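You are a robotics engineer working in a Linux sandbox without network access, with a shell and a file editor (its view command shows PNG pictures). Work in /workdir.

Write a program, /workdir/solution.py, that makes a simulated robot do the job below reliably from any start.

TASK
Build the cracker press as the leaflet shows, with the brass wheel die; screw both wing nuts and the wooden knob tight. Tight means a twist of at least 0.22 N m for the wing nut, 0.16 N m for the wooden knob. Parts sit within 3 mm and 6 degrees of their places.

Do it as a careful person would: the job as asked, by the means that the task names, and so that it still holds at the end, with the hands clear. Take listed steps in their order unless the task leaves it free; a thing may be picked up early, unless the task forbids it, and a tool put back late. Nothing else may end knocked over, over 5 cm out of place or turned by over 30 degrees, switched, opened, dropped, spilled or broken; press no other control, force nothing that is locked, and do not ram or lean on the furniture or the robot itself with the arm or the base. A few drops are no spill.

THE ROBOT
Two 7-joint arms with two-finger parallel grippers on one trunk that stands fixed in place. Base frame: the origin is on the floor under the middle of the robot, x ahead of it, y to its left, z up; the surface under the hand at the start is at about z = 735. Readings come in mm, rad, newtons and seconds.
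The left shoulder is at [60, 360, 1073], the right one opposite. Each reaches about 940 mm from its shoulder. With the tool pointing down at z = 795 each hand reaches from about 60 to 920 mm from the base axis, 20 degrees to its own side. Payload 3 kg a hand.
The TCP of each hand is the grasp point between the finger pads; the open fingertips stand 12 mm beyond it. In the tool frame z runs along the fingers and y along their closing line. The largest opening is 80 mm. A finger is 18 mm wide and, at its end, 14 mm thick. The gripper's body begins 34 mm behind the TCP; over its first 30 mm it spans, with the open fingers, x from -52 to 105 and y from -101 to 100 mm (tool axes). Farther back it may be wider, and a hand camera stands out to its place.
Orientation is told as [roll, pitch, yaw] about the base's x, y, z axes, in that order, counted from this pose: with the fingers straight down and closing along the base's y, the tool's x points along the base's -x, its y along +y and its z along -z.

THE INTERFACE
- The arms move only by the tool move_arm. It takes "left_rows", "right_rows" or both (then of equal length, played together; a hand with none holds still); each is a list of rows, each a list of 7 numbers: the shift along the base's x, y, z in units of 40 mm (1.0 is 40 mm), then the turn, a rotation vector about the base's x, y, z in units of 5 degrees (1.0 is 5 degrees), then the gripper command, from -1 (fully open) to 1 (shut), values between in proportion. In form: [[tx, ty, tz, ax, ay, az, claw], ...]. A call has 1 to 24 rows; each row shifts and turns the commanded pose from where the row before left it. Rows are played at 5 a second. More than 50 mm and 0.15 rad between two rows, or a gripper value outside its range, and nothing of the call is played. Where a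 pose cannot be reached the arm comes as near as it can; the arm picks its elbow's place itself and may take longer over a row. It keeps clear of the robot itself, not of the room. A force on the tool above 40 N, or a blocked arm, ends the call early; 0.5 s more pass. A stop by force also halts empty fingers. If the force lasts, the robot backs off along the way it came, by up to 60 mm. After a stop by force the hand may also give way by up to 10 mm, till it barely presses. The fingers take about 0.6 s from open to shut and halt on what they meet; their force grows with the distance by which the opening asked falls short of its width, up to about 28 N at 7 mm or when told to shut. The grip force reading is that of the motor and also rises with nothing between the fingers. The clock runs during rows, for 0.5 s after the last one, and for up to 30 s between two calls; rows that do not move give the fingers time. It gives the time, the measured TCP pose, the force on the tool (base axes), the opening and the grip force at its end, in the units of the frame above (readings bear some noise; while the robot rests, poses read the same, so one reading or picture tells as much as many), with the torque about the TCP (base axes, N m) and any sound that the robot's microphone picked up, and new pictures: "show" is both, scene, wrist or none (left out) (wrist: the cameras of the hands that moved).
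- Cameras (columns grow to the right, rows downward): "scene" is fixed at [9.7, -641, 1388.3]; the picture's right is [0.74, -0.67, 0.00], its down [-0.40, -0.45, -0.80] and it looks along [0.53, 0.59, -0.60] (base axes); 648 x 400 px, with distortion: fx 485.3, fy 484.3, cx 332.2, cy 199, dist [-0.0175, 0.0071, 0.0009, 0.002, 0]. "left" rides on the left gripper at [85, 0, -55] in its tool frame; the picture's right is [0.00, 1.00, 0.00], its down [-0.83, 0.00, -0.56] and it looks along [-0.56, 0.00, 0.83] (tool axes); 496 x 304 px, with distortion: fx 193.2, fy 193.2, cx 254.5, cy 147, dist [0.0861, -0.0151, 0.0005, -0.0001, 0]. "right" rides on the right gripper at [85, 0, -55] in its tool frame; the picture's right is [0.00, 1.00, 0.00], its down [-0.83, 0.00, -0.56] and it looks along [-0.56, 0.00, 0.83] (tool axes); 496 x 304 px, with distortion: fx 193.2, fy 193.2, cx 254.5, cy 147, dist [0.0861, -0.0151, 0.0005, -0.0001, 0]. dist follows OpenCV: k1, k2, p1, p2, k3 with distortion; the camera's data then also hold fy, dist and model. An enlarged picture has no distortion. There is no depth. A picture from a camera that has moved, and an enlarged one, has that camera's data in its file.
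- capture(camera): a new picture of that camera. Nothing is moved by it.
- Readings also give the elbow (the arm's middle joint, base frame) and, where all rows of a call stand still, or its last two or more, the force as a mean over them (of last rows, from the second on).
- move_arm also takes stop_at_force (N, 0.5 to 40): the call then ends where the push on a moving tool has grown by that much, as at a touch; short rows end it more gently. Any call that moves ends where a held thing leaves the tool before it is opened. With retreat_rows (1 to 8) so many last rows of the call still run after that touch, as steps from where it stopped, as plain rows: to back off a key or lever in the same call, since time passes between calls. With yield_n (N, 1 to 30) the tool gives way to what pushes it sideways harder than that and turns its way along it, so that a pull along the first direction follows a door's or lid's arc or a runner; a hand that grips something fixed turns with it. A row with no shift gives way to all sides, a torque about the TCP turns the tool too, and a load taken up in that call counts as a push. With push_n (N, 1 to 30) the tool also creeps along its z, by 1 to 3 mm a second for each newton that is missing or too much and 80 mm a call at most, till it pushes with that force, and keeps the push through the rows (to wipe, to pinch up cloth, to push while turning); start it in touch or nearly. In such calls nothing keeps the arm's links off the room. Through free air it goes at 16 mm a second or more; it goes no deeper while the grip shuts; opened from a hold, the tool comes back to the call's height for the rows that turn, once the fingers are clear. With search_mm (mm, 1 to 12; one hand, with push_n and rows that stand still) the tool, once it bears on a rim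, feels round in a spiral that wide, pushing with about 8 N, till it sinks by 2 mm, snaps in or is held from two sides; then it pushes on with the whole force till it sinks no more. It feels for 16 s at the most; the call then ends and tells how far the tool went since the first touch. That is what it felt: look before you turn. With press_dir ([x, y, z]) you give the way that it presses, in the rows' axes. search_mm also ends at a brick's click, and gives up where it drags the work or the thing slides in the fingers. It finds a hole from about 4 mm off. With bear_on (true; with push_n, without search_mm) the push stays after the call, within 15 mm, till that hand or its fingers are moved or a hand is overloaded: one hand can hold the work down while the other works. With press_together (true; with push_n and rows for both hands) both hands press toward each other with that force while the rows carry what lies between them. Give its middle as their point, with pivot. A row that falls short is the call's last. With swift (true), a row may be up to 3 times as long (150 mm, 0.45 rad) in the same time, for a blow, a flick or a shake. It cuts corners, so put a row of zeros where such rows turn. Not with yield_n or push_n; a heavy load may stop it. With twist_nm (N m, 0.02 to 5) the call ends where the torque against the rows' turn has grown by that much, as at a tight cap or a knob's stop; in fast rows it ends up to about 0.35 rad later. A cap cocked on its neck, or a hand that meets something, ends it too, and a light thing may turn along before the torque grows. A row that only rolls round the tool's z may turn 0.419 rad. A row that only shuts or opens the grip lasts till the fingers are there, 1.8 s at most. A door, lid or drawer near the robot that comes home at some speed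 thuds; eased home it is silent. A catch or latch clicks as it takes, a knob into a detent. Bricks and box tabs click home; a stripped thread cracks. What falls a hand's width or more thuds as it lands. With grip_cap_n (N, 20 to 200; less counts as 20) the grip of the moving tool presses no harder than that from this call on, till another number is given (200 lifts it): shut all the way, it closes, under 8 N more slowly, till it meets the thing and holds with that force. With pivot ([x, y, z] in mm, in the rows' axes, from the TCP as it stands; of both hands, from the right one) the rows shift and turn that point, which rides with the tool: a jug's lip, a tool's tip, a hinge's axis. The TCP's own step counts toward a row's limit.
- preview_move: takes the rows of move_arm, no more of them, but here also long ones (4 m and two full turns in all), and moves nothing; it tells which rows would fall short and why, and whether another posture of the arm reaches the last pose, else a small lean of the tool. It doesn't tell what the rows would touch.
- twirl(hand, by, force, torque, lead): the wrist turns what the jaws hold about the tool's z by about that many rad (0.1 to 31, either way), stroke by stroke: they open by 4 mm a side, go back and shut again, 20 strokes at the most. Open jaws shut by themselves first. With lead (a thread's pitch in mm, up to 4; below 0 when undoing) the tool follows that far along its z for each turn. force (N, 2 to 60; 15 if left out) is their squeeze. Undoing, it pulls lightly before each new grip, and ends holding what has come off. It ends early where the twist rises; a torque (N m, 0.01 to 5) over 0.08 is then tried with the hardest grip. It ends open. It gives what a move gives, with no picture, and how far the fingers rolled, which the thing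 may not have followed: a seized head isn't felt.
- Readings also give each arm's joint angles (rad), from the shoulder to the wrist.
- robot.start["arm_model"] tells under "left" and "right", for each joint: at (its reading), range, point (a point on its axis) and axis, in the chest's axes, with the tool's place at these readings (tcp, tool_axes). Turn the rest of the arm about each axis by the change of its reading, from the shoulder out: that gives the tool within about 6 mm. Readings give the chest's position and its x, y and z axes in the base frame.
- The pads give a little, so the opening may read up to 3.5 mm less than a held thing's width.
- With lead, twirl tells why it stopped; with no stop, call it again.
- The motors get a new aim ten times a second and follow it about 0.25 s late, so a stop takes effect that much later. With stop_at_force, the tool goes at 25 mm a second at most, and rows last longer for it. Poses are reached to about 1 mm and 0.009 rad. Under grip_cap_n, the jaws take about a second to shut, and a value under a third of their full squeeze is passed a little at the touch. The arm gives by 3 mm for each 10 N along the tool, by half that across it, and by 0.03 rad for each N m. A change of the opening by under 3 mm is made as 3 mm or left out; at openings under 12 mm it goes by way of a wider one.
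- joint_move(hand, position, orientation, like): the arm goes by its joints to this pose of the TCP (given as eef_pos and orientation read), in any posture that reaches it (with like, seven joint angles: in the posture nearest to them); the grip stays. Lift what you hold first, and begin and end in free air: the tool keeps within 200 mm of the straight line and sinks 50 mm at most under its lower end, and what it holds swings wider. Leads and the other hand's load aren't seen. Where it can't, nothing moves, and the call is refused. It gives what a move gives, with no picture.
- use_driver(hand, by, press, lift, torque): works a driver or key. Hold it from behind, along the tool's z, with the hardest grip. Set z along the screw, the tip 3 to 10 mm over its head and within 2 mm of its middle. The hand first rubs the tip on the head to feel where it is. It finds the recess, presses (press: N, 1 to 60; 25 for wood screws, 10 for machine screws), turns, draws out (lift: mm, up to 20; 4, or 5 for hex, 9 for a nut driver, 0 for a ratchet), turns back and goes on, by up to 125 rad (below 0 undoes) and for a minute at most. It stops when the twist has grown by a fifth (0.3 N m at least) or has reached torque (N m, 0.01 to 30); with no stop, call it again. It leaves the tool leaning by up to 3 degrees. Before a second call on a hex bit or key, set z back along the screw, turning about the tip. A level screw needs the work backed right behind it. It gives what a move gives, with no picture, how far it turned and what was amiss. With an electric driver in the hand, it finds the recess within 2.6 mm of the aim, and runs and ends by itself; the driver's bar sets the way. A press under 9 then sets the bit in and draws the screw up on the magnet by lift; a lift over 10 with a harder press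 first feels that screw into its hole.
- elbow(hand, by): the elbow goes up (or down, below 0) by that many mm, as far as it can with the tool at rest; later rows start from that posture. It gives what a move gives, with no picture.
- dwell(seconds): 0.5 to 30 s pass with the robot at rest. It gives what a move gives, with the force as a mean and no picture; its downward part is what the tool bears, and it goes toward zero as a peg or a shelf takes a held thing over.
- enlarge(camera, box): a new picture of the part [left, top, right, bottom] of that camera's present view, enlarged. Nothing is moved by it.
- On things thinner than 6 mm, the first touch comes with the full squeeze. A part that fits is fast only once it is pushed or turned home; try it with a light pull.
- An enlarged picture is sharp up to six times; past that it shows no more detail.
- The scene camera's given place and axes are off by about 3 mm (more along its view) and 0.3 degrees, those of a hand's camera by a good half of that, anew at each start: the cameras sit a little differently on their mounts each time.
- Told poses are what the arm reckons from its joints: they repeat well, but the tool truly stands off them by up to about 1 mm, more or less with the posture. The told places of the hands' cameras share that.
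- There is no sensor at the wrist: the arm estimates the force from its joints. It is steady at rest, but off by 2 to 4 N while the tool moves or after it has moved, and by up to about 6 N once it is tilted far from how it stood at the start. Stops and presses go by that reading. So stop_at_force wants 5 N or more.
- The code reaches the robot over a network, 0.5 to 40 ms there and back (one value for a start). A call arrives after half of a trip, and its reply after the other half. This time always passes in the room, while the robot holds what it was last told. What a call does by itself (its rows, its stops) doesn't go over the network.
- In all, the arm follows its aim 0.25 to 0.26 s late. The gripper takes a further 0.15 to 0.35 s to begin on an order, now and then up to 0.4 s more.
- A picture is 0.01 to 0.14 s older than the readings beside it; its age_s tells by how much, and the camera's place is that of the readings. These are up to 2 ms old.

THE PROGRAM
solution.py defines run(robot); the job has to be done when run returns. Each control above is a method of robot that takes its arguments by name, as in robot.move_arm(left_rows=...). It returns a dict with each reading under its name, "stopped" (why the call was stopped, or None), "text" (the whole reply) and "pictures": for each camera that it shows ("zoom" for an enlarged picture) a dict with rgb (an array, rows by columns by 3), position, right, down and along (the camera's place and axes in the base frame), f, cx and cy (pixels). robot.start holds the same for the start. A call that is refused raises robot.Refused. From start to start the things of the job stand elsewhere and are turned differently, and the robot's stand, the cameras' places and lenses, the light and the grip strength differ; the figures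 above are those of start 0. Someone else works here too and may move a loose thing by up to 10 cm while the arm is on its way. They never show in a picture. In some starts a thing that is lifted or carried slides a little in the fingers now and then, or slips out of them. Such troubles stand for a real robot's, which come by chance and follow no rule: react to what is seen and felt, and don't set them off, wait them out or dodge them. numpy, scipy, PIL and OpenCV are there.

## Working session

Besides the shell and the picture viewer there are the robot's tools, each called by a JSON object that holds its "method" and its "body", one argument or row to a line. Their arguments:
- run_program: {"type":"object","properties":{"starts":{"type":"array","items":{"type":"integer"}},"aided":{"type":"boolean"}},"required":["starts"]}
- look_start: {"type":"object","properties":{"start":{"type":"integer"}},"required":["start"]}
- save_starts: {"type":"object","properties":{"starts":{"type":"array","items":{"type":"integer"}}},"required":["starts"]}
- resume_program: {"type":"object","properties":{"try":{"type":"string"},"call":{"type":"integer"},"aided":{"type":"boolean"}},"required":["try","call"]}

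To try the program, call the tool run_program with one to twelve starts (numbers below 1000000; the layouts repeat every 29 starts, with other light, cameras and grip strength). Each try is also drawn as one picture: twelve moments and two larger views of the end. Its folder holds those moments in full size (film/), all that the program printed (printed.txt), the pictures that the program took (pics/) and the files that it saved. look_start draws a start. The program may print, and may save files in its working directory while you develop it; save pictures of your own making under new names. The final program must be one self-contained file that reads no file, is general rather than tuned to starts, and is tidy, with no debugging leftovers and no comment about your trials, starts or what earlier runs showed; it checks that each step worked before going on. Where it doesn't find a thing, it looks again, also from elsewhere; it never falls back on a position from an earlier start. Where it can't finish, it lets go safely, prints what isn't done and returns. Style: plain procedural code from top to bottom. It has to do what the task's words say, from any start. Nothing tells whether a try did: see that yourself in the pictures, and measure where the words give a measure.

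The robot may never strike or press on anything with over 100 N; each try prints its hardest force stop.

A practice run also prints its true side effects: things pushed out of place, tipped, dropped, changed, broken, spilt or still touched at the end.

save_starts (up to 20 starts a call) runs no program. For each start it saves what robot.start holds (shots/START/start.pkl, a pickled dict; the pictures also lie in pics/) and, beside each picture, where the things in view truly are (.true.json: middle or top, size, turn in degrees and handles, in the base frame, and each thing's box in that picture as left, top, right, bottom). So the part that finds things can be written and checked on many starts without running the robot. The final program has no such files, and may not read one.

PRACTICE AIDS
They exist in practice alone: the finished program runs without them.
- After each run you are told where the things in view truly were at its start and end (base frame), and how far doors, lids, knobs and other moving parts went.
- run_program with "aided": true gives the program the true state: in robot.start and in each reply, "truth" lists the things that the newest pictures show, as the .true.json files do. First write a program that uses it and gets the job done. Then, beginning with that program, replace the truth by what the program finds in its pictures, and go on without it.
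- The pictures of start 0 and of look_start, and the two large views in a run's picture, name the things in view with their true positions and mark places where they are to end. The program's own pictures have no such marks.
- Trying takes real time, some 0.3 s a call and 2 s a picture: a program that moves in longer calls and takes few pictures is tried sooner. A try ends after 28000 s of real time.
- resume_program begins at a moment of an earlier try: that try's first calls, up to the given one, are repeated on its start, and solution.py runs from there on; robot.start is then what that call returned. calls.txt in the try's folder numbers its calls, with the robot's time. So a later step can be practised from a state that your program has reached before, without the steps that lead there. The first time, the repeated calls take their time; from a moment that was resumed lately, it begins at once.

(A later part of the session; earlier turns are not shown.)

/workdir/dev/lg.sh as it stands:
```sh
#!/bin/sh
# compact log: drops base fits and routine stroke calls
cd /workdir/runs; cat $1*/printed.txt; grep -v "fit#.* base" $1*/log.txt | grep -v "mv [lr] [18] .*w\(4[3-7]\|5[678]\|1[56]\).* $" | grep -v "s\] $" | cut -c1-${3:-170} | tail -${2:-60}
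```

```bash
cd /workdir && dev/lg.sh 024 200 150 | grep -v "fit#.*\(ring\|knob\) .*yaw\( 83\| -89\) tilt" | tail -110
```

```text
[410 1360s] fit#372 ring [123, 125] (553.8 -42.9 971.3 h-15.7 t0.8) moved [-0.1 -0.3 -0.5] s0.23 err [ 0.9  0.2 -5.7] yaw 70 tilt 0
[410 1360s] fit#373 ring [123, 125] (553.4 -43.2 969.0 h-15.7 t9.0) moved [ 2.3 -0.   2. ] s0.26 err [ 0.  -1.3 -8.1] yaw 70 tilt 0
[410 1360s] fit#374 ring [123, 125] (552.9 -45.5 970.6 h-15.7 t10.2) moved [ 0.7 -0.3  0.4] s0.21 err [ 0.3 -1.3 -6.5] yaw 70 tilt 0
[410 1360s] fit#375 ring [123, 125] (554.4 -40.5 975.7 h-15.9 t15.8) moved [ 1.4 -0.  -4.4] s0.43 err [ 0.7  0.7 -1.6] yaw 70 tilt 0
[410 1360s] fit#376 ring [123, 125] (552.0 -46.6 970.7 h-15.8 t14.7) moved [0.2 0.1 0.8] s0.20 err [-0.3 -2.  -6.5] yaw 70 tilt 0
[410 1360s] fit#377 ring [123, 125] (553.5 -43.4 964.6 h-15.7 t0.2) moved [ 0.5 -0.1  0.3] s0.25 err [  0.4  -0.4 -12.4] yaw 70 tilt 0
[410 1360s] fit#378 ring [123, 125] (554.3 -41.1 964.3 h-15.7 t5.2) moved [ 0.  -0.1  0.6] s0.29 err [  1.1   1.3 -12.7] yaw 70 tilt 0
[410 1360s] fit#379 ring [123, 125] (553.1 -44.2 962.2 h-15.7 t6.9) moved [-0.6 -0.1  2.8] s0.23 err [  0.4  -0.4 -14.8] yaw 70 tilt 0
[410 1360s] fit#380 ring [123, 125] (555.0 -39.2 967.8 h-15.9 t16.6) moved [-0.1 -0.1 -2.5] s0.32 err [ 1.3  2.  -9.5] yaw 70 tilt 0
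[410 1360s] fit#381 ring [123, 125] (552.5 -46.1 961.3 h-15.8 t13.5) moved [-0.5 -0.2  4.1] s0.26 err [  0.   -1.6 -15.9] yaw 70 tilt 0
[410 1360s] fit#382 plunger [121, 122, 123, 124] (539.5 -74.9 817.4 h113.8 t0.0) moved [-1.   1.1  0.5] s0.22 err [-4.5 -6.9  0.4] yaw -65 tilt 0
[411 1365s]    mv r 5 (539.2 -76.1 988.2 y69.3 t0.1) w29.0 F [ 2.3 -2.   1.4] Mz0.20 q7 -37   
[412 1365s] fit#383 plunger [121, 122, 123, 124, 126] (539.0 -74.3 818.5 h113.1 t0.1) moved [-0.5  0.6  1.6] s0.19 err [-4.9 -6.3  1.5] yaw -65 tilt 0
[412 1365s] PRINT ring: the plunger is not to be seen
[413 1368s]    mv r 12 (514.1 -52.8 996.5 y139.4 t0.1) w29.0 F [ 2.7 -0.9 -0.8] Mz0.03 q7 -104   
[416 1371s]    mv r 13 (554.9 -44.3 996.4 y64.6 t0.1) w29.0 F [ 0.4 -1.4  1.4] Mz0.14 q7 -31   
[417 1371s] find base (544.7 -66.5 735.7 h24.9 t0.0) s0.22
[419 1371s] fit#388 ring [129, 131] (555.5 -43.2 977.1 h-20.4 t0.3) moved [-0.1 -0.   0.1] s0.66 err [ 0.5  0.8 -0.9] yaw 65 tilt 0
[419 1371s] fit#389 ring [129, 131] (556.4 -41.2 975.4 h-20.4 t4.9) moved [-0.4  0.   2. ] s0.63 err [ 1.2  2.3 -2.6] yaw 65 tilt 0
[419 1371s] fit#390 ring [129, 131] (555.3 -43.5 977.2 h-20.4 t0.8) moved [-1.8 -0.  -0.1] s0.65 err [ 0.4  0.6 -0.8] yaw 65 tilt 0
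[419 1371s] fit#391 ring [129, 131] (555.8 -42.4 978.7 h-20.5 t12.2) moved [ 2.9  0.  -0.7] s0.44 err [0.2 0.3 0.5] yaw 65 tilt 0
[419 1371s] fit#392 ring [129, 131] (554.3 -45.6 977.3 h-20.6 t15.1) moved [-1.4  0.   0.1] s0.41 err [ 0.1  0.1 -0.9] yaw 65 tilt 0
[419 1371s] fit#393 ring [129, 131] (555.6 -42.8 970.5 h-20.4 t0.1) moved [-0.6  0.   0.6] s0.26 err [ 0.6  1.2 -7.5] yaw 65 tilt 0
[419 1371s] fit#394 ring [129, 131] (556.1 -41.9 972.1 h-20.5 t7.0) moved [ 0.4  0.  -0.6] s0.25 err [ 0.7  1.4 -6. ] yaw 65 tilt 0
[419 1371s] fit#395 ring [129, 131] (554.6 -45.5 969.6 h-20.5 t9.8) moved [ 0.3 -0.2  1.5] s0.20 err [ 0.1 -0.4 -8.5] yaw 65 tilt 0
[419 1371s] fit#396 ring [129, 131] (556.1 -42.0 975.9 h-20.6 t15.0) moved [ 2.4 -0.  -3.9] s0.43 err [ 0.3  0.4 -2.3] yaw 65 tilt 0
[419 1371s] fit#397 ring [129, 131] (554.7 -44.6 972.9 h-20.6 t13.4) moved [-2.5  0.1 -1.5] s0.35 err [ 0.4  0.9 -5.3] yaw 65 tilt 0
[419 1371s] fit#398 ring [129, 131] (554.9 -44.7 963.7 h-20.4 t1.8) moved [ 1.5 -0.2  1.5] s0.36 err [  0.   -0.5 -14.3] yaw 65 tilt 0
[419 1371s] fit#399 ring [129, 131] (556.1 -41.8 964.0 h-20.5 t6.0) moved [0.4 0.  1.4] s0.30 err [  0.8   1.5 -14. ] yaw 65 tilt 0
[419 1371s] fit#400 ring [129, 131] (554.7 -44.8 961.1 h-20.5 t7.7) moved [-0.3 -0.   4.1] s0.39 err [  0.1   0.  -17. ] yaw 65 tilt 0
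[419 1371s] fit#401 ring [129, 131] (556.9 -40.1 967.7 h-20.7 t17.2) moved [ 0.4  0.  -1.7] s0.38 err [  1.    2.  -10.6] yaw 65 tilt 0
[419 1371s] fit#402 ring [129, 131] (553.7 -46.7 963.6 h-20.6 t14.8) moved [-0.1  0.1  1.8] s0.22 err [ -0.5  -1.1 -14.6] yaw 65 tilt 0
[419 1371s] fit#403 plunger [127, 128, 129, 130] (538.9 -74.4 816.7 h113.9 t0.0) moved [-0.6  0.5 -0.2] s0.25 err [-5.1 -6.4 -0.3] yaw -65 tilt 0
[420 1376s]    mv r 5 (538.5 -75.5 988.7 y64.2 t0.2) w29.0 F [ 3.2 -2.4 -0.2] Mz0.34 q7 -32   
[421 1376s] fit#404 plunger [127, 128, 129, 130, 132] (538.2 -73.7 816.3 h113.9 t0.1) moved [-0.7  0.7 -0.6] s0.24 err [-5.7 -5.8 -0.7] yaw -65 tilt 0
[422 1377s]    mv r 2 (537.9 -74.7 981.3 y64.2 t0.1) w29.0 F [ 3.  -2.2 -0.4] Mz0.36 q7 -32   
[423 1379s]    mv r 16 (538.5 -74.7 973.7 y64.2 t0.3) w29.0 F [ 3.  -3.4 -0.3] Mz0.27 q7 -32 {'stop_at_force': 12} STOP the force on the tool changed 
[424 1384s]    mv r 2 (543.0 -71.5 960.0 y64.3 t0.5) w29.0 F [ 2.3 -1.6  0.9] Mz0.23 q7 -32 {'push_n': 8, 'search_mm': 4} STOP it sank and bears again
[425 1386s]    mv r 11 (543.3 -70.7 952.9 y64.4 t0.9) w29.0 F [ 1.8 -3.2  0.9] Mz0.25 q7 -32 {'stop_at_force': 12} STOP the force on the tool changed 
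[426 1395s]    mv r 2 (546.1 -65.7 927.3 y64.0 t0.3) w29.0 F [ 2.  -1.6  0.4] Mz0.24 q7 -31 {'push_n': 8, 'search_mm': 4} STOP it sank and bears again
[427 1396s]    mv r 1 (546.1 -65.7 927.2 y64.0 t0.3) w41.0 F [ 1.9 -1.4 -0.3] Mz0.24 q7 -31   
[428 1397s]    mv r 5 (546.1 -65.4 977.0 y64.0 t0.3) w41.0 F [ 0.1 -1.4 -0.1] Mz0.13 q7 -32   
[429 1397s] fit#405 ring [133] (539.6 -73.7 909.1 h-20.7 t0.0) moved [1.1 0.1 0.1] s0.18 err [-6.4 -7.7  0.1] yaw 65 tilt 0
[429 1397s] is_seated -> False cpu 0.0
[429 1397s] PRINT ring: the ring is not on its seat
[430 1398s]    mv r 1 (546.1 -65.4 977.0 y64.0 t0.3) w53.0 F [-0.1 -1.5 -0.1] Mz0.12 q7 -32   
[431 1400s]    mv r 6 (545.8 -65.2 1017.1 y64.0 t0.3) w53.0 F [ 0.9  1.2 -0.6] Mz0.04 q7 -32   
[432 1404s]    mv r 17 (510.5 -45.6 1019.9 y-44.3 t14.7) w79.9 F [ 2.  -2.7  0.3] Mz0.11 q7 67   
[434 1407s]    mv r 13 (505.3 -94.8 1019.3 y31.0 t15.0) w79.9 F [ 0.5 -2.7 -0.2] Mz0.22 q7 1   
[436 1410s]    mv r 12 (550.2 -112.4 1019.9 y105.8 t14.9) w79.9 F [ 0.3 -0.3 -0.8] Mz0.16 q7 -65   
[437 1410s] find ring None s0.00
[437 1410s] fit#406 ring [134, 135, 136] (540.0 -72.2 910.4 h24.3 t0.0) moved [2.  0.8 1.4] s0.18 err [-6.  -6.2  1.4] yaw 65 tilt 0
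[437 1410s] fit#407 ring [134, 135, 136] (538.2 -71.8 913.5 h24.3 t0.0) moved [ 0.6  2.  -1.5] s0.19 err [-7.8 -5.8  4.5] yaw 65 tilt 0
[437 1410s] fit#408 ring [134, 135, 136] (540.7 -69.8 918.6 h24.3 t0.0) moved [ 3.7  2.8 -2.4] s0.39 err [-5.3 -3.8  9.6] yaw 65 tilt 0
[437 1410s] fit#409 ring [134, 135, 136] (538.6 -72.7 924.7 h24.3 t0.0) moved [ 0.5  1.  -2.3] s0.22 err [-7.4 -6.7 15.7] yaw 65 tilt 0
[437 1410s] fit#410 ring [134, 135, 136] (537.6 -74.0 936.6 h24.3 t0.0) moved [-0.9  0.2  3.6] s0.18 err [-8.4 -8.  27.6] yaw 65 tilt 0
[437 1410s] fit#411 ring [134, 135, 136] (537.3 -74.5 942.0 h24.3 t0.0) moved [-1.4 -0.2  3. ] s0.22 err [-8.7 -8.5 33. ] yaw 65 tilt 0
[437 1410s] fit#412 ring [134, 135, 136] (537.7 -76.3 944.6 h24.3 t0.0) moved [-1.7 -1.9 -0.4] s0.23 err [ -8.3 -10.3  35.6] yaw 65 tilt 0
[437 1410s] fit#413 ring [134, 135, 136] (537.1 -75.5 949.8 h24.3 t0.0) moved [-1.9 -0.9 -1.2] s0.21 err [-8.9 -9.5 40.8] yaw 65 tilt 0
[437 1410s] fit#414 ring [134, 135, 136] (537.2 -74.1 958.5 h24.3 t0.0) moved [-1.3  0.3  1.5] s0.15 err [-8.8 -8.1 49.5] yaw 65 tilt 0
[437 1410s] find_anyhow -> ('(540.7 -69.8 918.6 h24.3 t0.0)', np.float64(0.22255833348804527)) cpu 4.3
[438 1417s]    mv l 6 (430.0 299.1 1040.2 y0.0 t12.0) w79.7 F [-0.7  2.  -0.4] Mz0.27 q7 30   
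[440 1421s]    mv r 17 (429.2 -300.0 1040.5 y-0.0 t11.9) w79.9 F [ 2.3 -1.7  0.4] Mz0.22 q7 7   
[442 1423s]    mv l 6 (520.7 169.9 1040.3 y0.2 t15.1) w79.7 F [-1.2  1.7 -1.3] Mz0.22 q7 15   
[444 1425s]    mv r 6 (520.2 -170.0 1039.6 y-0.1 t15.2) w79.9 F [ 2.1 -2.   1.9] Mz0.06 q7 19   
[446 1427s]    mv l 8 (610.1 390.6 1039.4 y0.0 t15.1) w79.7 F [ 0.   1.6 -1.3] Mz0.31 q7 -17   
[448 1429s]    mv r 8 (610.0 -390.1 1040.4 y-0.1 t15.2) w79.9 F [ 1.3 -2.2  1.7] Mz0.18 q7 -3   
[450 1431s]    mv l 8 (720.1 219.6 1040.2 y-0.1 t12.1) w79.7 F [-0.9  1.8 -1.9] Mz0.27 q7 -5   
[452 1434s]    mv r 8 (719.6 -219.9 1039.7 y-0.0 t12.0) w79.9 F [ 1.5 -3.7  1.3] Mz0.28 q7 12   
[453 1434s] find ring None s0.00
[453 1434s] fit#415 ring [134, 135, 136, 137, 138, 139, 140, 141, 142, 143, 144] (541.6 -71.1 907.7 h24.3 t0.0) moved [ 4.   1.2 -1.3] s0.33 err [-4.4
[453 1434s] fit#416 ring [134, 135, 136, 137, 138, 139, 140, 141, 142, 143, 144] (540.4 -73.3 915.9 h24.3 t0.0) moved [ 2.  -0.3  0.9] s0.29 err [-5.6
[453 1434s] fit#417 ring [134, 135, 136, 137, 138, 139, 140, 141, 142, 143, 144] (541.2 -71.0 920.1 h24.3 t0.0) moved [ 3.7  1.5 -0.9] s0.33 err [-4.8
[453 1434s] fit#418 ring [134, 135, 136, 137, 138, 139, 140, 141, 142, 143, 144] (538.2 -73.3 925.7 h24.3 t0.0) moved [-0.1  0.6 -1.3] s0.27 err [-7.8
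[453 1434s] fit#419 ring [134, 135, 136, 137, 138, 139, 140, 141, 142, 143, 144] (538.0 -73.6 933.7 h24.3 t0.0) moved [-0.3  0.5  0.7] s0.20 err [-8. 
[453 1434s] fit#420 ring [134, 135, 136, 137, 138, 139, 140, 141, 142, 143, 144] (537.7 -73.5 940.8 h24.3 t0.0) moved [-0.5  0.7  1.8] s0.20 err [-8.3
[453 1434s] fit#421 ring [134, 135, 136, 137, 138, 139, 140, 141, 142, 143, 144] (537.0 -72.9 946.6 h24.3 t0.0) moved [-1.   1.5  1.6] s0.21 err [-9. 
[453 1434s] fit#422 ring [134, 135, 136, 137, 138, 139, 140, 141, 142, 143, 144] (537.0 -75.2 950.3 h24.3 t0.0) moved [-1.9 -0.6 -0.7] s0.19 err [-9. 
[453 1434s] fit#423 ring [134, 135, 136, 137, 138, 139, 140, 141, 142, 143, 144] (536.6 -74.1 958.3 h24.3 t0.0) moved [-1.9  0.5  1.3] s0.14 err [-9.4
[453 1434s] find_anyhow -> ('(541.6 -71.1 907.7 h24.3 t0.0)', np.float64(0.25508895126572395)) cpu 11.4
[454 1449s]    mv l 11 (459.8 430.2 1029.9 y-0.1 t0.2) w79.7 F [ 0.4  1.3 -0.7] Mz0.14 q7 -31   
[455 1452s]    mv r 13 (541.6 -72.4 986.8 y74.0 t0.3) w43.0 F [ 0.1 -1.4  1. ] Mz0.15 q7 -41   
[456 1452s] fit#424 ring [145] (545.5 -68.1 899.4 h24.3 t0.0) moved [ 4.7  1.1 -8.3] s0.60 err [-0.5 -2.1 -9.6] yaw 65 tilt 0
[457 1454s]    mv r 4 (545.7 -68.1 951.5 y74.5 t0.2) w43.0 F [ 1.4 -0.2  0.7] Mz0.19 q7 -40   
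[458 1454s] fit#425 ring [145, 146] (546.1 -67.1 897.1 h24.3 t0.0) moved [ 1.   0.7 -2.2] s0.50 err [  0.1  -1.1 -11.9] yaw 65 tilt 0
[458 1454s] fit#426 ring [146] (546.3 -66.9 896.7 h24.3 t0.0) moved [ 0.3  0.2 -0.4] s0.46 err [  0.3  -0.9 -12.3] yaw 65 tilt 0
[459 1455s]    mv r 3 (545.8 -67.4 931.4 y74.5 t0.2) w43.0 F [ 2.4 -1.9  1.9] Mz0.18 q7 -39   
[460 1456s]    mv r 4 (546.7 -67.0 922.8 y74.5 t0.3) w43.0 F [ 0.1 -0.8  1. ] Mz0.21 q7 -39 {'stop_at_force': 7.0} STOP the force on the tool changed 
[460 1456s] PRINT ring: the fingers met something on their way to the ring
[460 1456s] ==== checkpoint 12 real 1672
[461 1460s]    mv r 14 (583.8 -447.1 912.9 y34.8 t0.1) w61.0 F [ 0.  -1.4 -0.1] Mz0.31 q7 -45   
[463 1462s]    mv r 7 (584.9 -447.0 816.3 y34.9 t0.2) w61.0 F [ 0.5 -1.2  2. ] Mz0.24 q7 -45   
[465 1463s]    mv r 3 (585.5 -447.1 797.3 y34.9 t0.3) w61.0 F [ 0.2 -0.3  1.3] Mz0.22 q7 -45   
[466 1465s]    mv r 5 (585.5 -447.0 773.0 y34.9 t0.3) w61.0 F [ 1.3 -1.9  0.2] Mz0.42 q7 -45 {'stop_at_force': 7.0}  
[468 1468s]    mv r 5 (584.8 -446.9 802.6 y34.8 t0.2) w46.8 F [ 0.2 -2.4  1.1] Mz0.12 q7 -45   
[469 1472s]    mv r 19 (537.8 -37.2 1008.4 y91.0 t0.1) w46.8 F [ 0.8 -0.9  0.2] Mz0.09 q7 -54   
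[470 1472s] find base (546.7 -153.7 735.0 h24.8 t0.0) s0.25
[472 1476s]    mv r 12 (504.1 -65.2 1008.7 y165.5 t0.4) w46.8 F [ 1.5  0.6 -3.2] Mz0.10 q7 -131   
[473 1476s] find base (578.0 -140.4 737.7 h25.0 t0.0) s0.13
[473 1476s] fit#437 ring [149, 150, 151] (546.4 -65.7 896.0 h24.3 t0.0) moved [ 0.8  1.2 -1.1] s0.42 err [  0.4   0.3 -13. ] yaw 65 tilt 0
[473 1476s] find ring None s0.00
[475 1476s] fit#438 knob [151, 153] (504.2 -65.3 977.5 h130.5 t0.6) moved [-0.6  0.  -0.2] s0.87 err [-0.6  0.7 -1.5] yaw -145 tilt 1
[475 1476s] fit#439 plunger [149, 150, 151, 152] (537.8 -72.3 817.0 h113.5 t0.0) moved [-0.7  1.5  0.1] s0.28 err [-7.3 -5.3  0. ] yaw -65 tilt 0
[476 1481s]    mv r 5 (537.5 -72.2 1000.3 y166.1 t0.3) w46.8 F [ 1.5 -0.6 -0.1] Mz0.10 q7 -132   
[477 1481s] fit#440 plunger [149, 150, 151, 152, 154] (536.2 -71.6 816.6 h112.9 t0.1) moved [-1.5  0.7 -0.3] s0.36 err [-8.8 -4.7 -0.4] yaw -65 tilt 0
[478 1482s]    mv r 2 (536.9 -71.6 993.4 y166.1 t0.2) w46.8 F [ 1.4 -0.7 -0.9] Mz0.33 q7 -133   
[479 1483s]    mv r 2 (536.8 -71.6 993.3 y166.1 t0.2) w46.8 F [ 1.2 -0.6 -0.7] Mz0.32 q7 -133   
[479 1483s] ==== checkpoint lined real 1724
[480 1485s]    mv r 9 (536.9 -71.6 988.4 y166.1 t0.2) w46.8 F [ 0.7 -0.3 -0.2] Mz0.24 q7 -132 {'stop_at_force': 12} STOP the force on the tool changed
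[481 1502s]    mv r 2 (541.7 -67.1 984.0 y166.0 t0.7) w46.6 F [5.3 0.1 6.7] Mz0.36 q7 -132 {'push_n': 8, 'search_mm': 4}  
```

```bash
cd /workdir; grep -v "fit#" runs/024_start0/log.txt | grep -v "mv [lr] [18] .*w\(4[3-7]\|5[678]\|1[56]\).* $" | grep -v "s\] $" | cut -c1-140 | head -75
```

```text
[1 525s]    mv r 6 (486.2 -92.9 976.2 y22.7 t0.9) w45.6 F [ 2.3 -3.3 -1.5] Mz0.08 q7 9   
[1 525s] plan_put right -> (625.8 -393.9 749.3 h135.0 t90.0) cpu 0.6
[1 525s] plan_shift -> ('right', '(-3.1 14.7 6.0 y-78.2 t90.1)', 16) cpu 0.8
[2 530s]    mv r 12 (511.4 -460.5 912.2 y6.5 t0.3) w28.6 F [ 0.3 -1.   0.1] Mz0.34 q7 -19   
[4 532s]    mv r 9 (511.1 -459.4 795.7 y7.1 t11.6) w28.6 F [ 2.4 -0.1  0.3] Mz0.18 q7 -43   
[6 533s]    mv r 3 (512.2 -460.3 775.7 y7.9 t12.0) w28.6 F [ 1.1 -0.5  0.9] Mz0.11 q7 -45   
[7 534s]    mv r 3 (512.6 -459.8 764.2 y8.1 t11.6) w28.6 F [1.  0.3 0.8] Mz0.21 q7 -46 {'stop_at_force': 7.0}  
[8 536s]    mv r 1 (512.3 -460.1 764.5 y8.1 t11.6) w13.9 F [ 1.1 -0.2  1.1] Mz0.14 q7 -46   
[9 537s]    mv r 5 (511.3 -460.2 794.5 y8.1 t11.6) w13.9 F [ 1.5  1.2 -0.2] Mz0.16 q7 -44   
[10 537s] plan_put right -> (625.8 -393.9 749.3 h135.0 t90.0) cpu 1.1
[11 541s]    mv r 12 (632.2 -391.9 924.5 y42.3 t12.1) w13.9 F [-0.5 -3.  -0.4] Mz0.07 q7 -54   
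[12 544s]    mv r 14 (632.3 -392.0 776.6 y42.7 t11.8) w13.9 F [-0.4 -0.4 -0.7] Mz0.10 q7 -56   
[13 547s]    mv r 7 (632.3 -392.3 764.9 y42.6 t11.8) w13.9 F [ 1.  -1.2  0.6] Mz0.26 q7 -56 {'stop_at_force': 7.0} STOP the force on the too
[14 548s]    mv r 1 (632.3 -392.3 764.9 y42.6 t11.8) w25.9 F [ 0.8 -1.3  0.6] Mz0.26 q7 -56   
[15 549s]    mv r 6 (631.9 -391.9 804.4 y42.6 t11.8) w25.9 F [1.1 0.9 0.3] Mz0.20 q7 -56   
[15 549s] plan_put right -> (633.2 -386.5 744.6 h15.0 t26.0) cpu 0.2
[15 549s] plan_shift -> ('right', '(-0.0 8.3 14.8 y-90.0 t56.0)', 37.5) cpu 1.0
[16 553s]    mv r 11 (636.2 -383.0 917.9 y45.1 t34.1) w50.9 F [ 0.6 -2.  -0.2] Mz0.25 q7 -32   
[18 556s]    mv r 9 (636.6 -383.5 794.9 y45.1 t34.1) w50.9 F [ 2.5 -0.8 -0.3] Mz0.18 q7 -28   
[20 557s]    mv r 3 (637.2 -384.3 775.0 y42.7 t34.2) w50.9 F [ 1.6  0.3 -1. ] Mz0.41 q7 -27   
[21 558s]    mv r 4 (636.9 -384.5 757.0 y42.7 t34.2) w50.9 F [ 2.3 -0.8 -1.1] Mz0.25 q7 -26 {'stop_at_force': 7.0}  
[22 560s]    mv r 1 (636.8 -384.5 756.9 y42.7 t34.2) w36.0 F [ 2.  -0.9 -0.8] Mz0.25 q7 -26   
[23 561s]    mv r 5 (636.9 -384.9 787.5 y42.7 t34.2) w36.0 F [ 2.4 -1.9 -0.6] Mz0.04 q7 -27   
[24 561s] plan_put right -> (633.2 -386.5 744.4 h-105.0 t24.0) cpu 0.2
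[25 567s]    mv r 24 (635.2 -386.5 922.5 y160.5 t26.5) w36.0 F [ 2.1  0.6 -0.9] Mz0.20 q7 -163   
[26 568s]    mv r 2 (635.0 -387.0 921.7 y166.6 t29.9) w36.0 F [1.1 0.2 0.8] Mz0.17 q7 -167   
[27 571s]    mv r 14 (635.4 -386.7 773.2 y166.7 t29.7) w36.0 F [-0.6 -1.8  0.7] Mz0.11 q7 -166   
[28 573s]    mv r 7 (635.8 -386.8 761.6 y166.6 t30.0) w36.0 F [ 1.8 -2.2  3.3] Mz0.23 q7 -166 {'stop_at_force': 7.0}  
[29 574s]    mv r 1 (635.5 -386.7 760.1 y166.6 t30.0) w48.0 F [ 1.1 -2.   0.8] Mz0.19 q7 -166   
[30 576s]    mv r 6 (634.8 -386.9 800.6 y166.6 t30.0) w48.0 F [ 0.5 -0.9  0.9] Mz-0.05 q7 -167   
[31 580s]    mv r 19 (632.6 -386.7 912.9 y75.1 t0.3) w30.0 F [ 0.5 -1.9 -1.3] Mz0.19 q7 -76   
[33 583s]    mv r 9 (635.6 -387.9 800.0 y82.6 t0.3) w30.0 F [-0.4 -1.7 -0.1] Mz0.23 q7 -81   
[35 584s]    mv r 3 (635.9 -386.5 779.4 y91.1 t0.2) w30.0 F [-0.9 -1.7 -1.8] Mz0.18 q7 -88   
[36 586s]    mv r 5 (636.4 -387.0 758.6 y91.1 t0.2) w30.0 F [ 0.1 -0.8 -2. ] Mz0.38 q7 -88 {'stop_at_force': 7.0}  
[38 588s]    mv r 5 (636.6 -386.6 788.3 y91.1 t0.2) w16.1 F [ 1.5  1.  -1.3] Mz0.11 q7 -88   
[39 592s]    mv r 18 (589.9 -16.0 984.2 y90.2 t0.1) w16.1 F [ 1.1 -1.6  0.6] Mz0.17 q7 -51   
[42 596s]    mv r 13 (558.1 -42.4 990.3 y165.2 t0.3) w16.1 F [ 1.2 -1.   0.8] Mz0.17 q7 -126   
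[46 598s]    mv r 7 (590.8 -50.9 955.5 y166.3 t0.2) w16.1 F [ 0.6 -0.3  0.6] Mz0.26 q7 -127   
[48 599s]    mv r 2 (590.9 -50.8 949.0 y166.3 t0.2) w16.1 F [-0.3 -2.4  0.1] Mz0.16 q7 -127   
[100 691s]    mv r 24 (590.6 -51.0 927.4 y-13.8 t0.3) w16.1 F [ 2.3  0.2 -3.2] Mz0.21 q7 45 {'twist_nm': 0.5}  
[105 704s]    mv r 24 (590.8 -50.8 926.7 y-13.8 t0.2) w16.1 F [ 1.5 -2.4 -2.2] Mz0.12 q7 45 {'twist_nm': 0.5}  
[110 712s]    mv r 24 (590.4 -50.9 927.5 y90.4 t0.3) w16.1 F [ 1.6 -2.7  0.7] Mz0.09 q7 -54 {'twist_nm': 0.5} STOP the torque grew by the am
[111 713s]    mv r 16 (590.4 -51.0 927.5 y89.4 t0.3) w16.1 F [ 1.6 -1.9  1.2] Mz0.12 q7 -53 {'twist_nm': 0.5} STOP the torque grew by the am
[112 714s]    mv r 1 (590.5 -51.0 927.5 y89.4 t0.3) w28.1 F [ 1.5 -1.7  1.1] Mz0.06 q7 -53   
[113 716s]    mv r 5 (590.4 -51.1 977.6 y89.4 t0.3) w28.1 F [ 0.7 -0.5  1.2] Mz0.07 q7 -54   
[114 716s] is_seated -> False cpu 0.0
[114 716s] PRINT nut: the nut is not on its seat
[115 717s]    mv r 1 (590.5 -51.0 977.5 y89.4 t0.3) w40.1 F [ 0.5 -0.4  1.2] Mz0.08 q7 -54   
[116 719s]    mv r 6 (589.8 -50.8 1017.9 y89.4 t0.3) w40.1 F [-0.3 -1.4 -2.1] Mz0.07 q7 -55   
[117 724s]    mv r 20 (561.4 -22.1 1019.7 y-44.8 t15.1) w79.9 F [-0.3 -1.6  0.3] Mz0.16 q7 69   
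[119 727s]    mv r 13 (554.9 -70.7 1019.6 y30.6 t14.8) w79.9 F [ 0.7 -0.8  0.1] Mz0.13 q7 3   
[121 730s]    mv r 12 (600.3 -88.6 1020.5 y105.3 t15.2) w79.9 F [1.  0.1 1.1] Mz0.15 q7 -63   
[122 730s] find nut (702.4 -0.9 745.1 h-7.4 t89.4) s0.02
[122 730s] find_anyhow -> ('(590.5 -51.0 909.9 h122.7 t0.0)', np.float64(0.3961391519509644)) cpu 4.6
[123 737s]    mv l 6 (429.8 299.4 1039.8 y-0.2 t11.9) w79.9 F [ 0.4  1.7 -1.7] Mz0.27 q7 2   
[125 741s]    mv r 17 (428.7 -299.8 1040.3 y-0.1 t11.6) w79.9 F [ 1.1 -2.2  1.1] Mz0.10 q7 6   
[127 742s]    mv l 6 (519.6 170.4 1039.7 y0.1 t15.0) w79.9 F [ 0.5  0.9 -0.5] Mz0.29 q7 19   
[129 744s]    mv r 6 (519.6 -170.0 1039.5 y-0.1 t15.1) w79.9 F [ 1.  -1.3 -0.5] Mz0.19 q7 19   
[131 746s]    mv l 8 (609.6 390.1 1039.9 y0.1 t14.9) w79.9 F [ 0.1  1.5 -0.6] Mz0.31 q7 -1   
[133 749s]    mv r 8 (609.9 -390.3 1040.2 y-0.0 t15.1) w79.9 F [-1.7  0.   0.4] Mz0.09 q7 -2   
[135 751s]    mv l 8 (720.8 219.6 1040.2 y0.0 t12.3) w79.9 F [ 0.6  1.2 -2.4] Mz0.40 q7 16   
[137 753s]    mv r 8 (718.8 -219.4 1039.3 y0.0 t12.0) w79.9 F [ 0.5 -0.3  0.6] Mz0.34 q7 13   
[138 753s] find nut (705.1 2.1 744.4 h-10.3 t90.0) s0.01
[138 753s] find_anyhow -> ('(590.4 -51.0 910.0 h122.6 t0.0)', np.float64(0.44114174231416176)) cpu 14.4
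[139 770s]    mv r 11 (459.9 -430.3 1029.8 y0.1 t0.1) w79.9 F [-0.1 -2.4 -0.6] Mz0.21 q7 -9   
[140 774s]    mv l 10 (590.3 -50.9 987.2 y-57.4 t0.1) w30.5 F [ 1.1  1.3 -1. ] Mz0.28 q7 -9   
[142 775s]    mv l 3 (591.1 -50.7 969.0 y-57.3 t0.1) w30.5 F [ 1.2  0.8 -0.7] Mz0.24 q7 -9   
[144 776s]    mv l 3 (590.7 -50.6 949.6 y-57.3 t0.1) w30.5 F [-0.5  2.5 -0.9] Mz0.23 q7 -8   
[145 778s]    mv l 5 (591.0 -49.5 927.2 y-57.3 t0.1) w30.5 F [-0.4  1.7 -1.4] Mz0.37 q7 -7 {'stop_at_force': 7.0}  
[147 780s]    mv l 5 (591.0 -49.7 958.0 y-57.3 t0.3) w0.0 F [ 1.4  1.9 -1.9] Mz0.26 q7 -8  STOP the held thing left the tool; the commanded 
[147 780s] PRINT nut: the nut slipped out of the fingers
[148 781s]    mv l 1 (591.0 -49.7 958.1 y-57.3 t0.3) w12.0 F [ 1.6  2.  -2.1] Mz0.23 q7 -8   
[149 783s]    mv l 6 (590.7 -49.6 998.1 y-57.3 t0.3) w12.0 F [ 1.8  1.5 -0.9] Mz0.18 q7 -9   
[150 786s]    mv l 15 (458.9 430.3 1029.7 y-0.0 t0.1) w12.0 F [ 1.2  1.2 -0.9] Mz0.40 q7 -14   
[151 790s]    mv r 13 (562.7 -21.5 1020.2 y-44.6 t15.0) w79.9 F [-1.5 -1.3  0.2] Mz0.11 q7 71   
```

```bash
cd /workdir/dev; ls; wc -l p*.py; cat build.sh; cat p1_shapes.py
```

```text
ba.py
build.sh
e1.py
e2.py
e3.py
e4.py
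e5.py
e6.py
e7.py
hook.py
io0.py
lg.sh
lib0.py
list.py
list.txt
m.png
m2.png
mont.py
mont0.png
mont12.png
mont18.png
mont6.png
o0.txt
o1.txt
p1_shapes.py
p2_vision.py
p3_motion.py
p4_look.py
p5_take.py
p6_build.py
p7_shift.py
p8_seek.py
p9_job.py
plan.py
r1.py
r2.py
stock
stock.py
t.py
t2.py
tv.py
tv2.py
why.py
  242 p1_shapes.py
  276 p2_vision.py
  218 p3_motion.py
  122 p4_look.py
   91 p5_take.py
  192 p6_build.py
  169 p7_shift.py
   51 p8_seek.py
   73 p9_job.py
   26 plan.py
 1460 total
#!/bin/sh
# build.sh [runner]  -> solution.py (with dev hook if a runner is given)
cd /workdir/dev
if [ -n "$1" ]; then cat p[1-9]_*.py hook.py $1 > ../solution.py; else cat p[1-9]_*.py > ../solution.py; fi
python -m pyflakes ../solution.py 2>/dev/null; python -c "import ast;ast.parse(open('/workdir/solution.py').read())"
"""Builds the cracker press in the order of its leaflet. Lengths are in mm; poses are 4 x 4 matrices."""
from itertools import product
from types import SimpleNamespace

import cv2
import numpy as np
from scipy.spatial import cKDTree
from scipy.spatial.distance import cdist
from scipy.spatial.transform import Rotation

cv2.setNumThreads(1)

TABLE = 735.0
TRAY_FLOOR = 6.0
POST_X, POST_TOP = 56.0, 191.0
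HANDS = ('left', 'right')

now = SimpleNamespace()  # the robot, its last reading and what is known of the things


# ---------------------------------------------------------------- poses

def shift(x=0.0, y=0.0, z=0.0):
    pose = np.eye(4)
    pose[:3, 3] = x, y, z
    return pose


def turn(axis, degrees):
    c, s = np.cos(np.radians(degrees)), np.sin(np.radians(degrees))
    i, j = {'x': (1, 2), 'y': (2, 0), 'z': (0, 1)}[axis]
    pose = np.eye(4)
    pose[i, i], pose[i, j], pose[j, i], pose[j, j] = c, -s, s, c
    return pose


def inverse(pose):
    back = np.eye(4)
    back[:3, :3] = pose[:3, :3].T
    back[:3, 3] = -pose[:3, :3].T @ pose[:3, 3]
    return back


def apply(pose, points):
    return np.asarray(points, float) @ pose[:3, :3].T + pose[:3, 3]


def unit(vectors):
    return vectors / np.maximum(np.linalg.norm(vectors, axis=-1, keepdims=True), 1e-9)


def wrap(degrees, period=360.0):
    return (degrees + period / 2) % period - period / 2


def heading(pose):
    return np.degrees(np.arctan2(pose[1, 0], pose[0, 0]))


def tilt(pose):
    return np.degrees(np.arccos(np.clip(pose[2, 2], -1, 1)))


def apart(a, b):
    """The level distance between two poses."""
    return np.linalg.norm(a[:2, 3] - b[:2, 3])


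DOWN = turn('y', 180)


# ---------------------------------------------------------------- shapes of the things

def block(x0, x1, y0, y1, z0, z1, frame=np.eye(4)):
    middle = shift((x0 + x1) / 2, (y0 + y1) / 2, (z0 + z1) / 2)
    return False, frame @ middle, np.abs([x1 - x0, y1 - y0, z1 - z0]) / 2


def cylinder(r, z0, z1, x=0.0, y=0.0, frame=np.eye(4)):
    return True, frame @ shift(x, y, (z0 + z1) / 2), np.array([r, r, (z1 - z0) / 2])


def line(a, b, spacing=2.0):
    """Points along an edge, each followed by the edge's direction."""
    a, b = np.array(a, float), np.array(b, float)
    n = max(2, int(np.linalg.norm(b - a) / spacing))
    points = a + (np.arange(n)[:, None] + 0.5) / n * (b - a)
    return np.hstack([points, np.tile(unit(b - a), (n, 1))])


def chain(corners, spacing=2.0):
    return np.vstack([line(a, b, spacing) for a, b in zip(corners, corners[1:])])


def rectangle(x, y, z, spacing=4.0):
    return chain([(x, y, z), (-x, y, z), (-x, -y, z), (x, -y, z), (x, y, z)], spacing)


def circle(r, z, x=0.0, n=48):
    a = np.arange(n) * 2 * np.pi / n
    return np.column_stack([x + r * np.cos(a), r * np.sin(a), np.full(n, z), -np.sin(a), np.cos(a), np.zeros(n)])


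def skin(solid, spacing):
    """Points all over the surface of a solid."""
    is_round, frame, half = solid
    x, y, z = (np.linspace(-h, h, 2 + int(2 * h / spacing)) for h in half)
    if is_round:
        rings = [(half[0], h) for h in z] + [(r, h) for r in x[(x > 0) & (x < half[0])] for h in z[[0, -1]]]
        points = np.vstack([circle(r, h, n=max(8, int(2 * np.pi * r / spacing)))[:, :3] for r, h in rings])
    else:
        points = np.stack(np.meshgrid(x, y, z), -1).reshape(-1, 3)
        points = points[(np.abs(points) > half - 1e-6).any(1)]
    return apply(frame, points)


def shape(solids, edges, tubes, colour, face, period=0, spacing=5.0, yaws=None):
    """A thing's model. Solids hide and obstruct; edges and the flanks of tubes (r, z0, z1, x) are matched in
    pictures; face holds points of the thing's colour; period is its symmetry about z (0: round), and yaws the range
    of headings in which it is sought."""
    return dict(solids=solids, edges=np.vstack(edges), tubes=tubes, colour=colour, face=np.vstack(face)[:, :3],
                period=period, yaws=yaws or (0, period), skin=np.vstack([skin(s, spacing) for s in solids]))


def face_of(model, pose):
    """Points that show a model's colour; those of a round thing on its side lie along its axis."""
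    is_round, _, half = model['solids'][0]
    if is_round and 45 < tilt(pose) < 135 and model is not SHAPES['nut']:
        return apply(pose, line((0, 0, 1), (0, 0, 2 * half[2] - 1), half[2] / 6)[:, :3])
    return apply(pose, model['face'])


def tube(r, bore, height, colour):
    core = [line((0, 0, 0), (0, 0, height), 3)] if colour == 'black' else []
    return shape([cylinder(r, 0, height)], [circle(r - 0.25, height), circle(bore, height, n=32), circle(r, 0)],
                 [(r, 0, height, 0)], colour, [circle((r + bore) / 2, height, n=16)] + core)


def disc(colour):
    return shape([cylinder(24, 0, 10)], [circle(23.6, 10, n=64), circle(24, 0.4, n=32)], (), colour,
                 [circle(20, 10, n=16)])


def tray(fittings):
    rims = [block(-125, 125, 136 * s, 140 * s, 0, 10.5) for s in (-1, 1)]
    rims += [block(121 * s, 125 * s, -140, 140, 0, 10.5) for s in (-1, 1)]
    return shape(rims + fittings, [rectangle(125, 140, 12, 10), rectangle(125, 140, 0, 10)], (), 'slate',
                 [rectangle(110, 125, 6, 20)], 360, 6, (-135, -45))


def wing(side):
    outline = [(8.5, 2.8), (15.2, 6.2), (18.8, 14), (17, 21), (11, 21), (7.3, 12)]
    return np.vstack([chain([(side * x, y, z) for x, z in outline], 1.5) for y in (-2, 2)])


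SIDES = (-1, 1)
SHEET = turn('y', 26.8)
SHAPES = {
    'base': shape([block(-84.8, 84.8, -54.7, 54.7, 0, 15), cylinder(32.5, 15, 22)]
                  + [cylinder(r, 15, z, s * POST_X) for r, z in ((3.8, POST_TOP - 3), (3, POST_TOP)) for s in SIDES],
                  [rectangle(84.8, 54.7, 15, 8), rectangle(85, 55, 1.3, 12)]
                  + [circle(2.9, POST_TOP, s * POST_X, 24) for s in SIDES],
                  [(r, z0, z1, s * POST_X) for r, z0, z1 in ((3.73, 22, 160), (3.94, 165, 187)) for s in SIDES], 'red',
                  [rectangle(77, 47, 15, 12), rectangle(40, 38, 15, 12)], 180),
    'dish': shape([cylinder(27.3, 0, 18), cylinder(28.5, 12, 18)],
                  [circle(28.5, 18, n=64), circle(27, 18, n=32), circle(27.3, 0, n=32)], (), 'steel',
                  [circle(20, 18, n=12), circle(8, 18, n=4)]),
    'black spacer': tube(8.95, 5.15, 46, 'black'),
    'white spacer': tube(8.95, 5.15, 90, 'white'),
    'holder': shape([block(-70, 70, -28.6, 28.6, 0, 8), cylinder(28.7, 8, 25)],
                    [rectangle(70, 28.6, 8), rectangle(70, 28.6, 0, 8), circle(28.7, 25), circle(25.9, 25)]
                    + [circle(4.8, 8, s * POST_X, 20) for s in SIDES], (), 'steel',
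                    [line((42 * s, -22, 8), (42 * s, 22, 8), 6) for s in SIDES], 180),
    'die': disc('brass'),
    'spare die': disc('steel'),
    'barrel': tube(24, 21, 80, 'steel'),
    'plunger': shape([cylinder(20, 0, 14), block(-4.75, 4.75, -4.75, 4.75, 14, 128), cylinder(3.8, 128, 140)],
                     [circle(19.7, 14), circle(20, 0, n=24), rectangle(4.75, 4.75, 128, 1.5), circle(3.6, 139, n=16)]
                     + [line((4.75 * a, 4.75 * b, 14), (4.75 * a, 4.75 * b, 128), 6) for a in SIDES for b in SIDES],
                     [(3.7, 128, 139, 0)], 'white', [circle(14, 14, n=16)], 90),
    'top plate': shape([block(-70, 70, -26, 26, 0, 12)],
                       [rectangle(70, 26, 12), rectangle(70, 26, 0, 6), rectangle(5.5, 5.5, 12, 2)]
                       + [circle(5, 12, s * POST_X, 16) for s in SIDES], (), 'red',
                       [rectangle(64, 19, 12, 10)], 180),
    'nut': shape([cylinder(8.3, 0, 12)] + [block(8 * s, 17 * s, -2, 2, 7, 21) for s in SIDES],
                 [circle(8.3, 12, n=24), circle(8.3, 0, n=24), wing(-1), wing(1)], [(8.3, 0, 12, 0)], 'brass',
                 [line((10 * s, 0, 8), (15 * s, 0, 18), 3) for s in SIDES] + [circle(6.5, 9, n=6)], 180, 3),
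    'ring': tube(15, 7.8, 14, 'blue'),
    'knob': shape([cylinder(11, 0, 18), cylinder(21, 19, 38)], [circle(11, 0, n=24)], [(11, 0, 16, 0)], 'beech',
                  [circle(16, 39, n=12), circle(6, 41, n=4)]),
    'left tray': tray([block(x - 4, x + 4, y - 20, y + 20, 6, 14) for x in (-75, 5) for y in (-20, 80)]
                      + [cylinder(3.5, 6, 24, x, -95) for x in (-85, -20)]),
    'right tray': tray([cylinder(16, 6, 12, x, -20) for x in (-78, 0)]),
    'leaflet': shape([block(0, 1, -210, 210, 0, 297, SHEET)],
                     [chain(apply(SHEET, [(0, 210, 297), (0, 210, 0), (0, -210, 0), (0, -210, 297)]), 8)], (),
                     'white', [apply(SHEET, line((0, -200, 4), (0, 200, 4), 10)[:, :3])], 360, 12, (-45, 45)),
}
KNOB_HEAD = np.array([(21, 19), (24, 24), (24, 32), (20, 38), (10, 41)])


def fingers(opening):
    """The solids of both fingers in the tool's frame."""
    solids = []
    for s in SIDES:
        face = shift(y=s * opening / 2)
        solids += [block(-9, 9, 0, 14 * s, -5, 12.5, face), block(-10.5, 10.5, 10 * s, 24 * s, -34, -22, face),
                   block(-10, 10, -3.5, 3.5, -21, 0, face @ shift(0, 11.5 * s, -4) @ turn('x', 27 * s))]
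    return solids


def finger_shape(opening):
    ridges = [((8.2, 2, 9.9), (8.2, 13, 9.9)), ((-9.3, 0.4, -2.9), (-9.3, 0.4, 1.6)),
              ((8.7, 14.4, -2.4), (8.7, 14.4, 8.6)), ((8.7, 9.6, -2.4), (8.7, 9.6, 8.6)),
              ((8.7, 15.5, -5.4), (9.7, 21.5, -15.4)), ((7.7, 9.8, -4.4), (-8.3, 9.8, -4.4))]
    edges = [line(*[(x, s * (opening / 2 + y), z) for x, y, z in ends], 0.7) for ends in ridges for s in SIDES]
    return dict(solids=[], edges=np.vstack(edges), tubes=())


def placed(solids, pose):
    return [(is_round, pose @ frame, half) for is_round, frame, half in solids]


def solids_of(things):
    return [solid for thing in things for solid in placed(SHAPES[thing['kind']]['solids'], thing['pose'])]


def points_of(things):
    return np.vstack([np.zeros((0, 3))] + [apply(thing['pose'], SHAPES[thing['kind']]['skin']) for thing in things])


def height_of(kind):
    return SHAPES[kind]['skin'][:, 2].max()


def middle(kind, pose):
    return apply(pose, (0, 0, height_of(kind) / 2))


def resting(kind, lean, floor):
    """The pose of a thing that is tipped by lean about its x, with its middle over the origin, on a floor."""
    pose = turn('x', lean) @ shift(z=-height_of(kind) / 2)
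    return shift(z=floor - apply(pose, SHAPES[kind]['skin'])[:, 2].min()) @ pose
```

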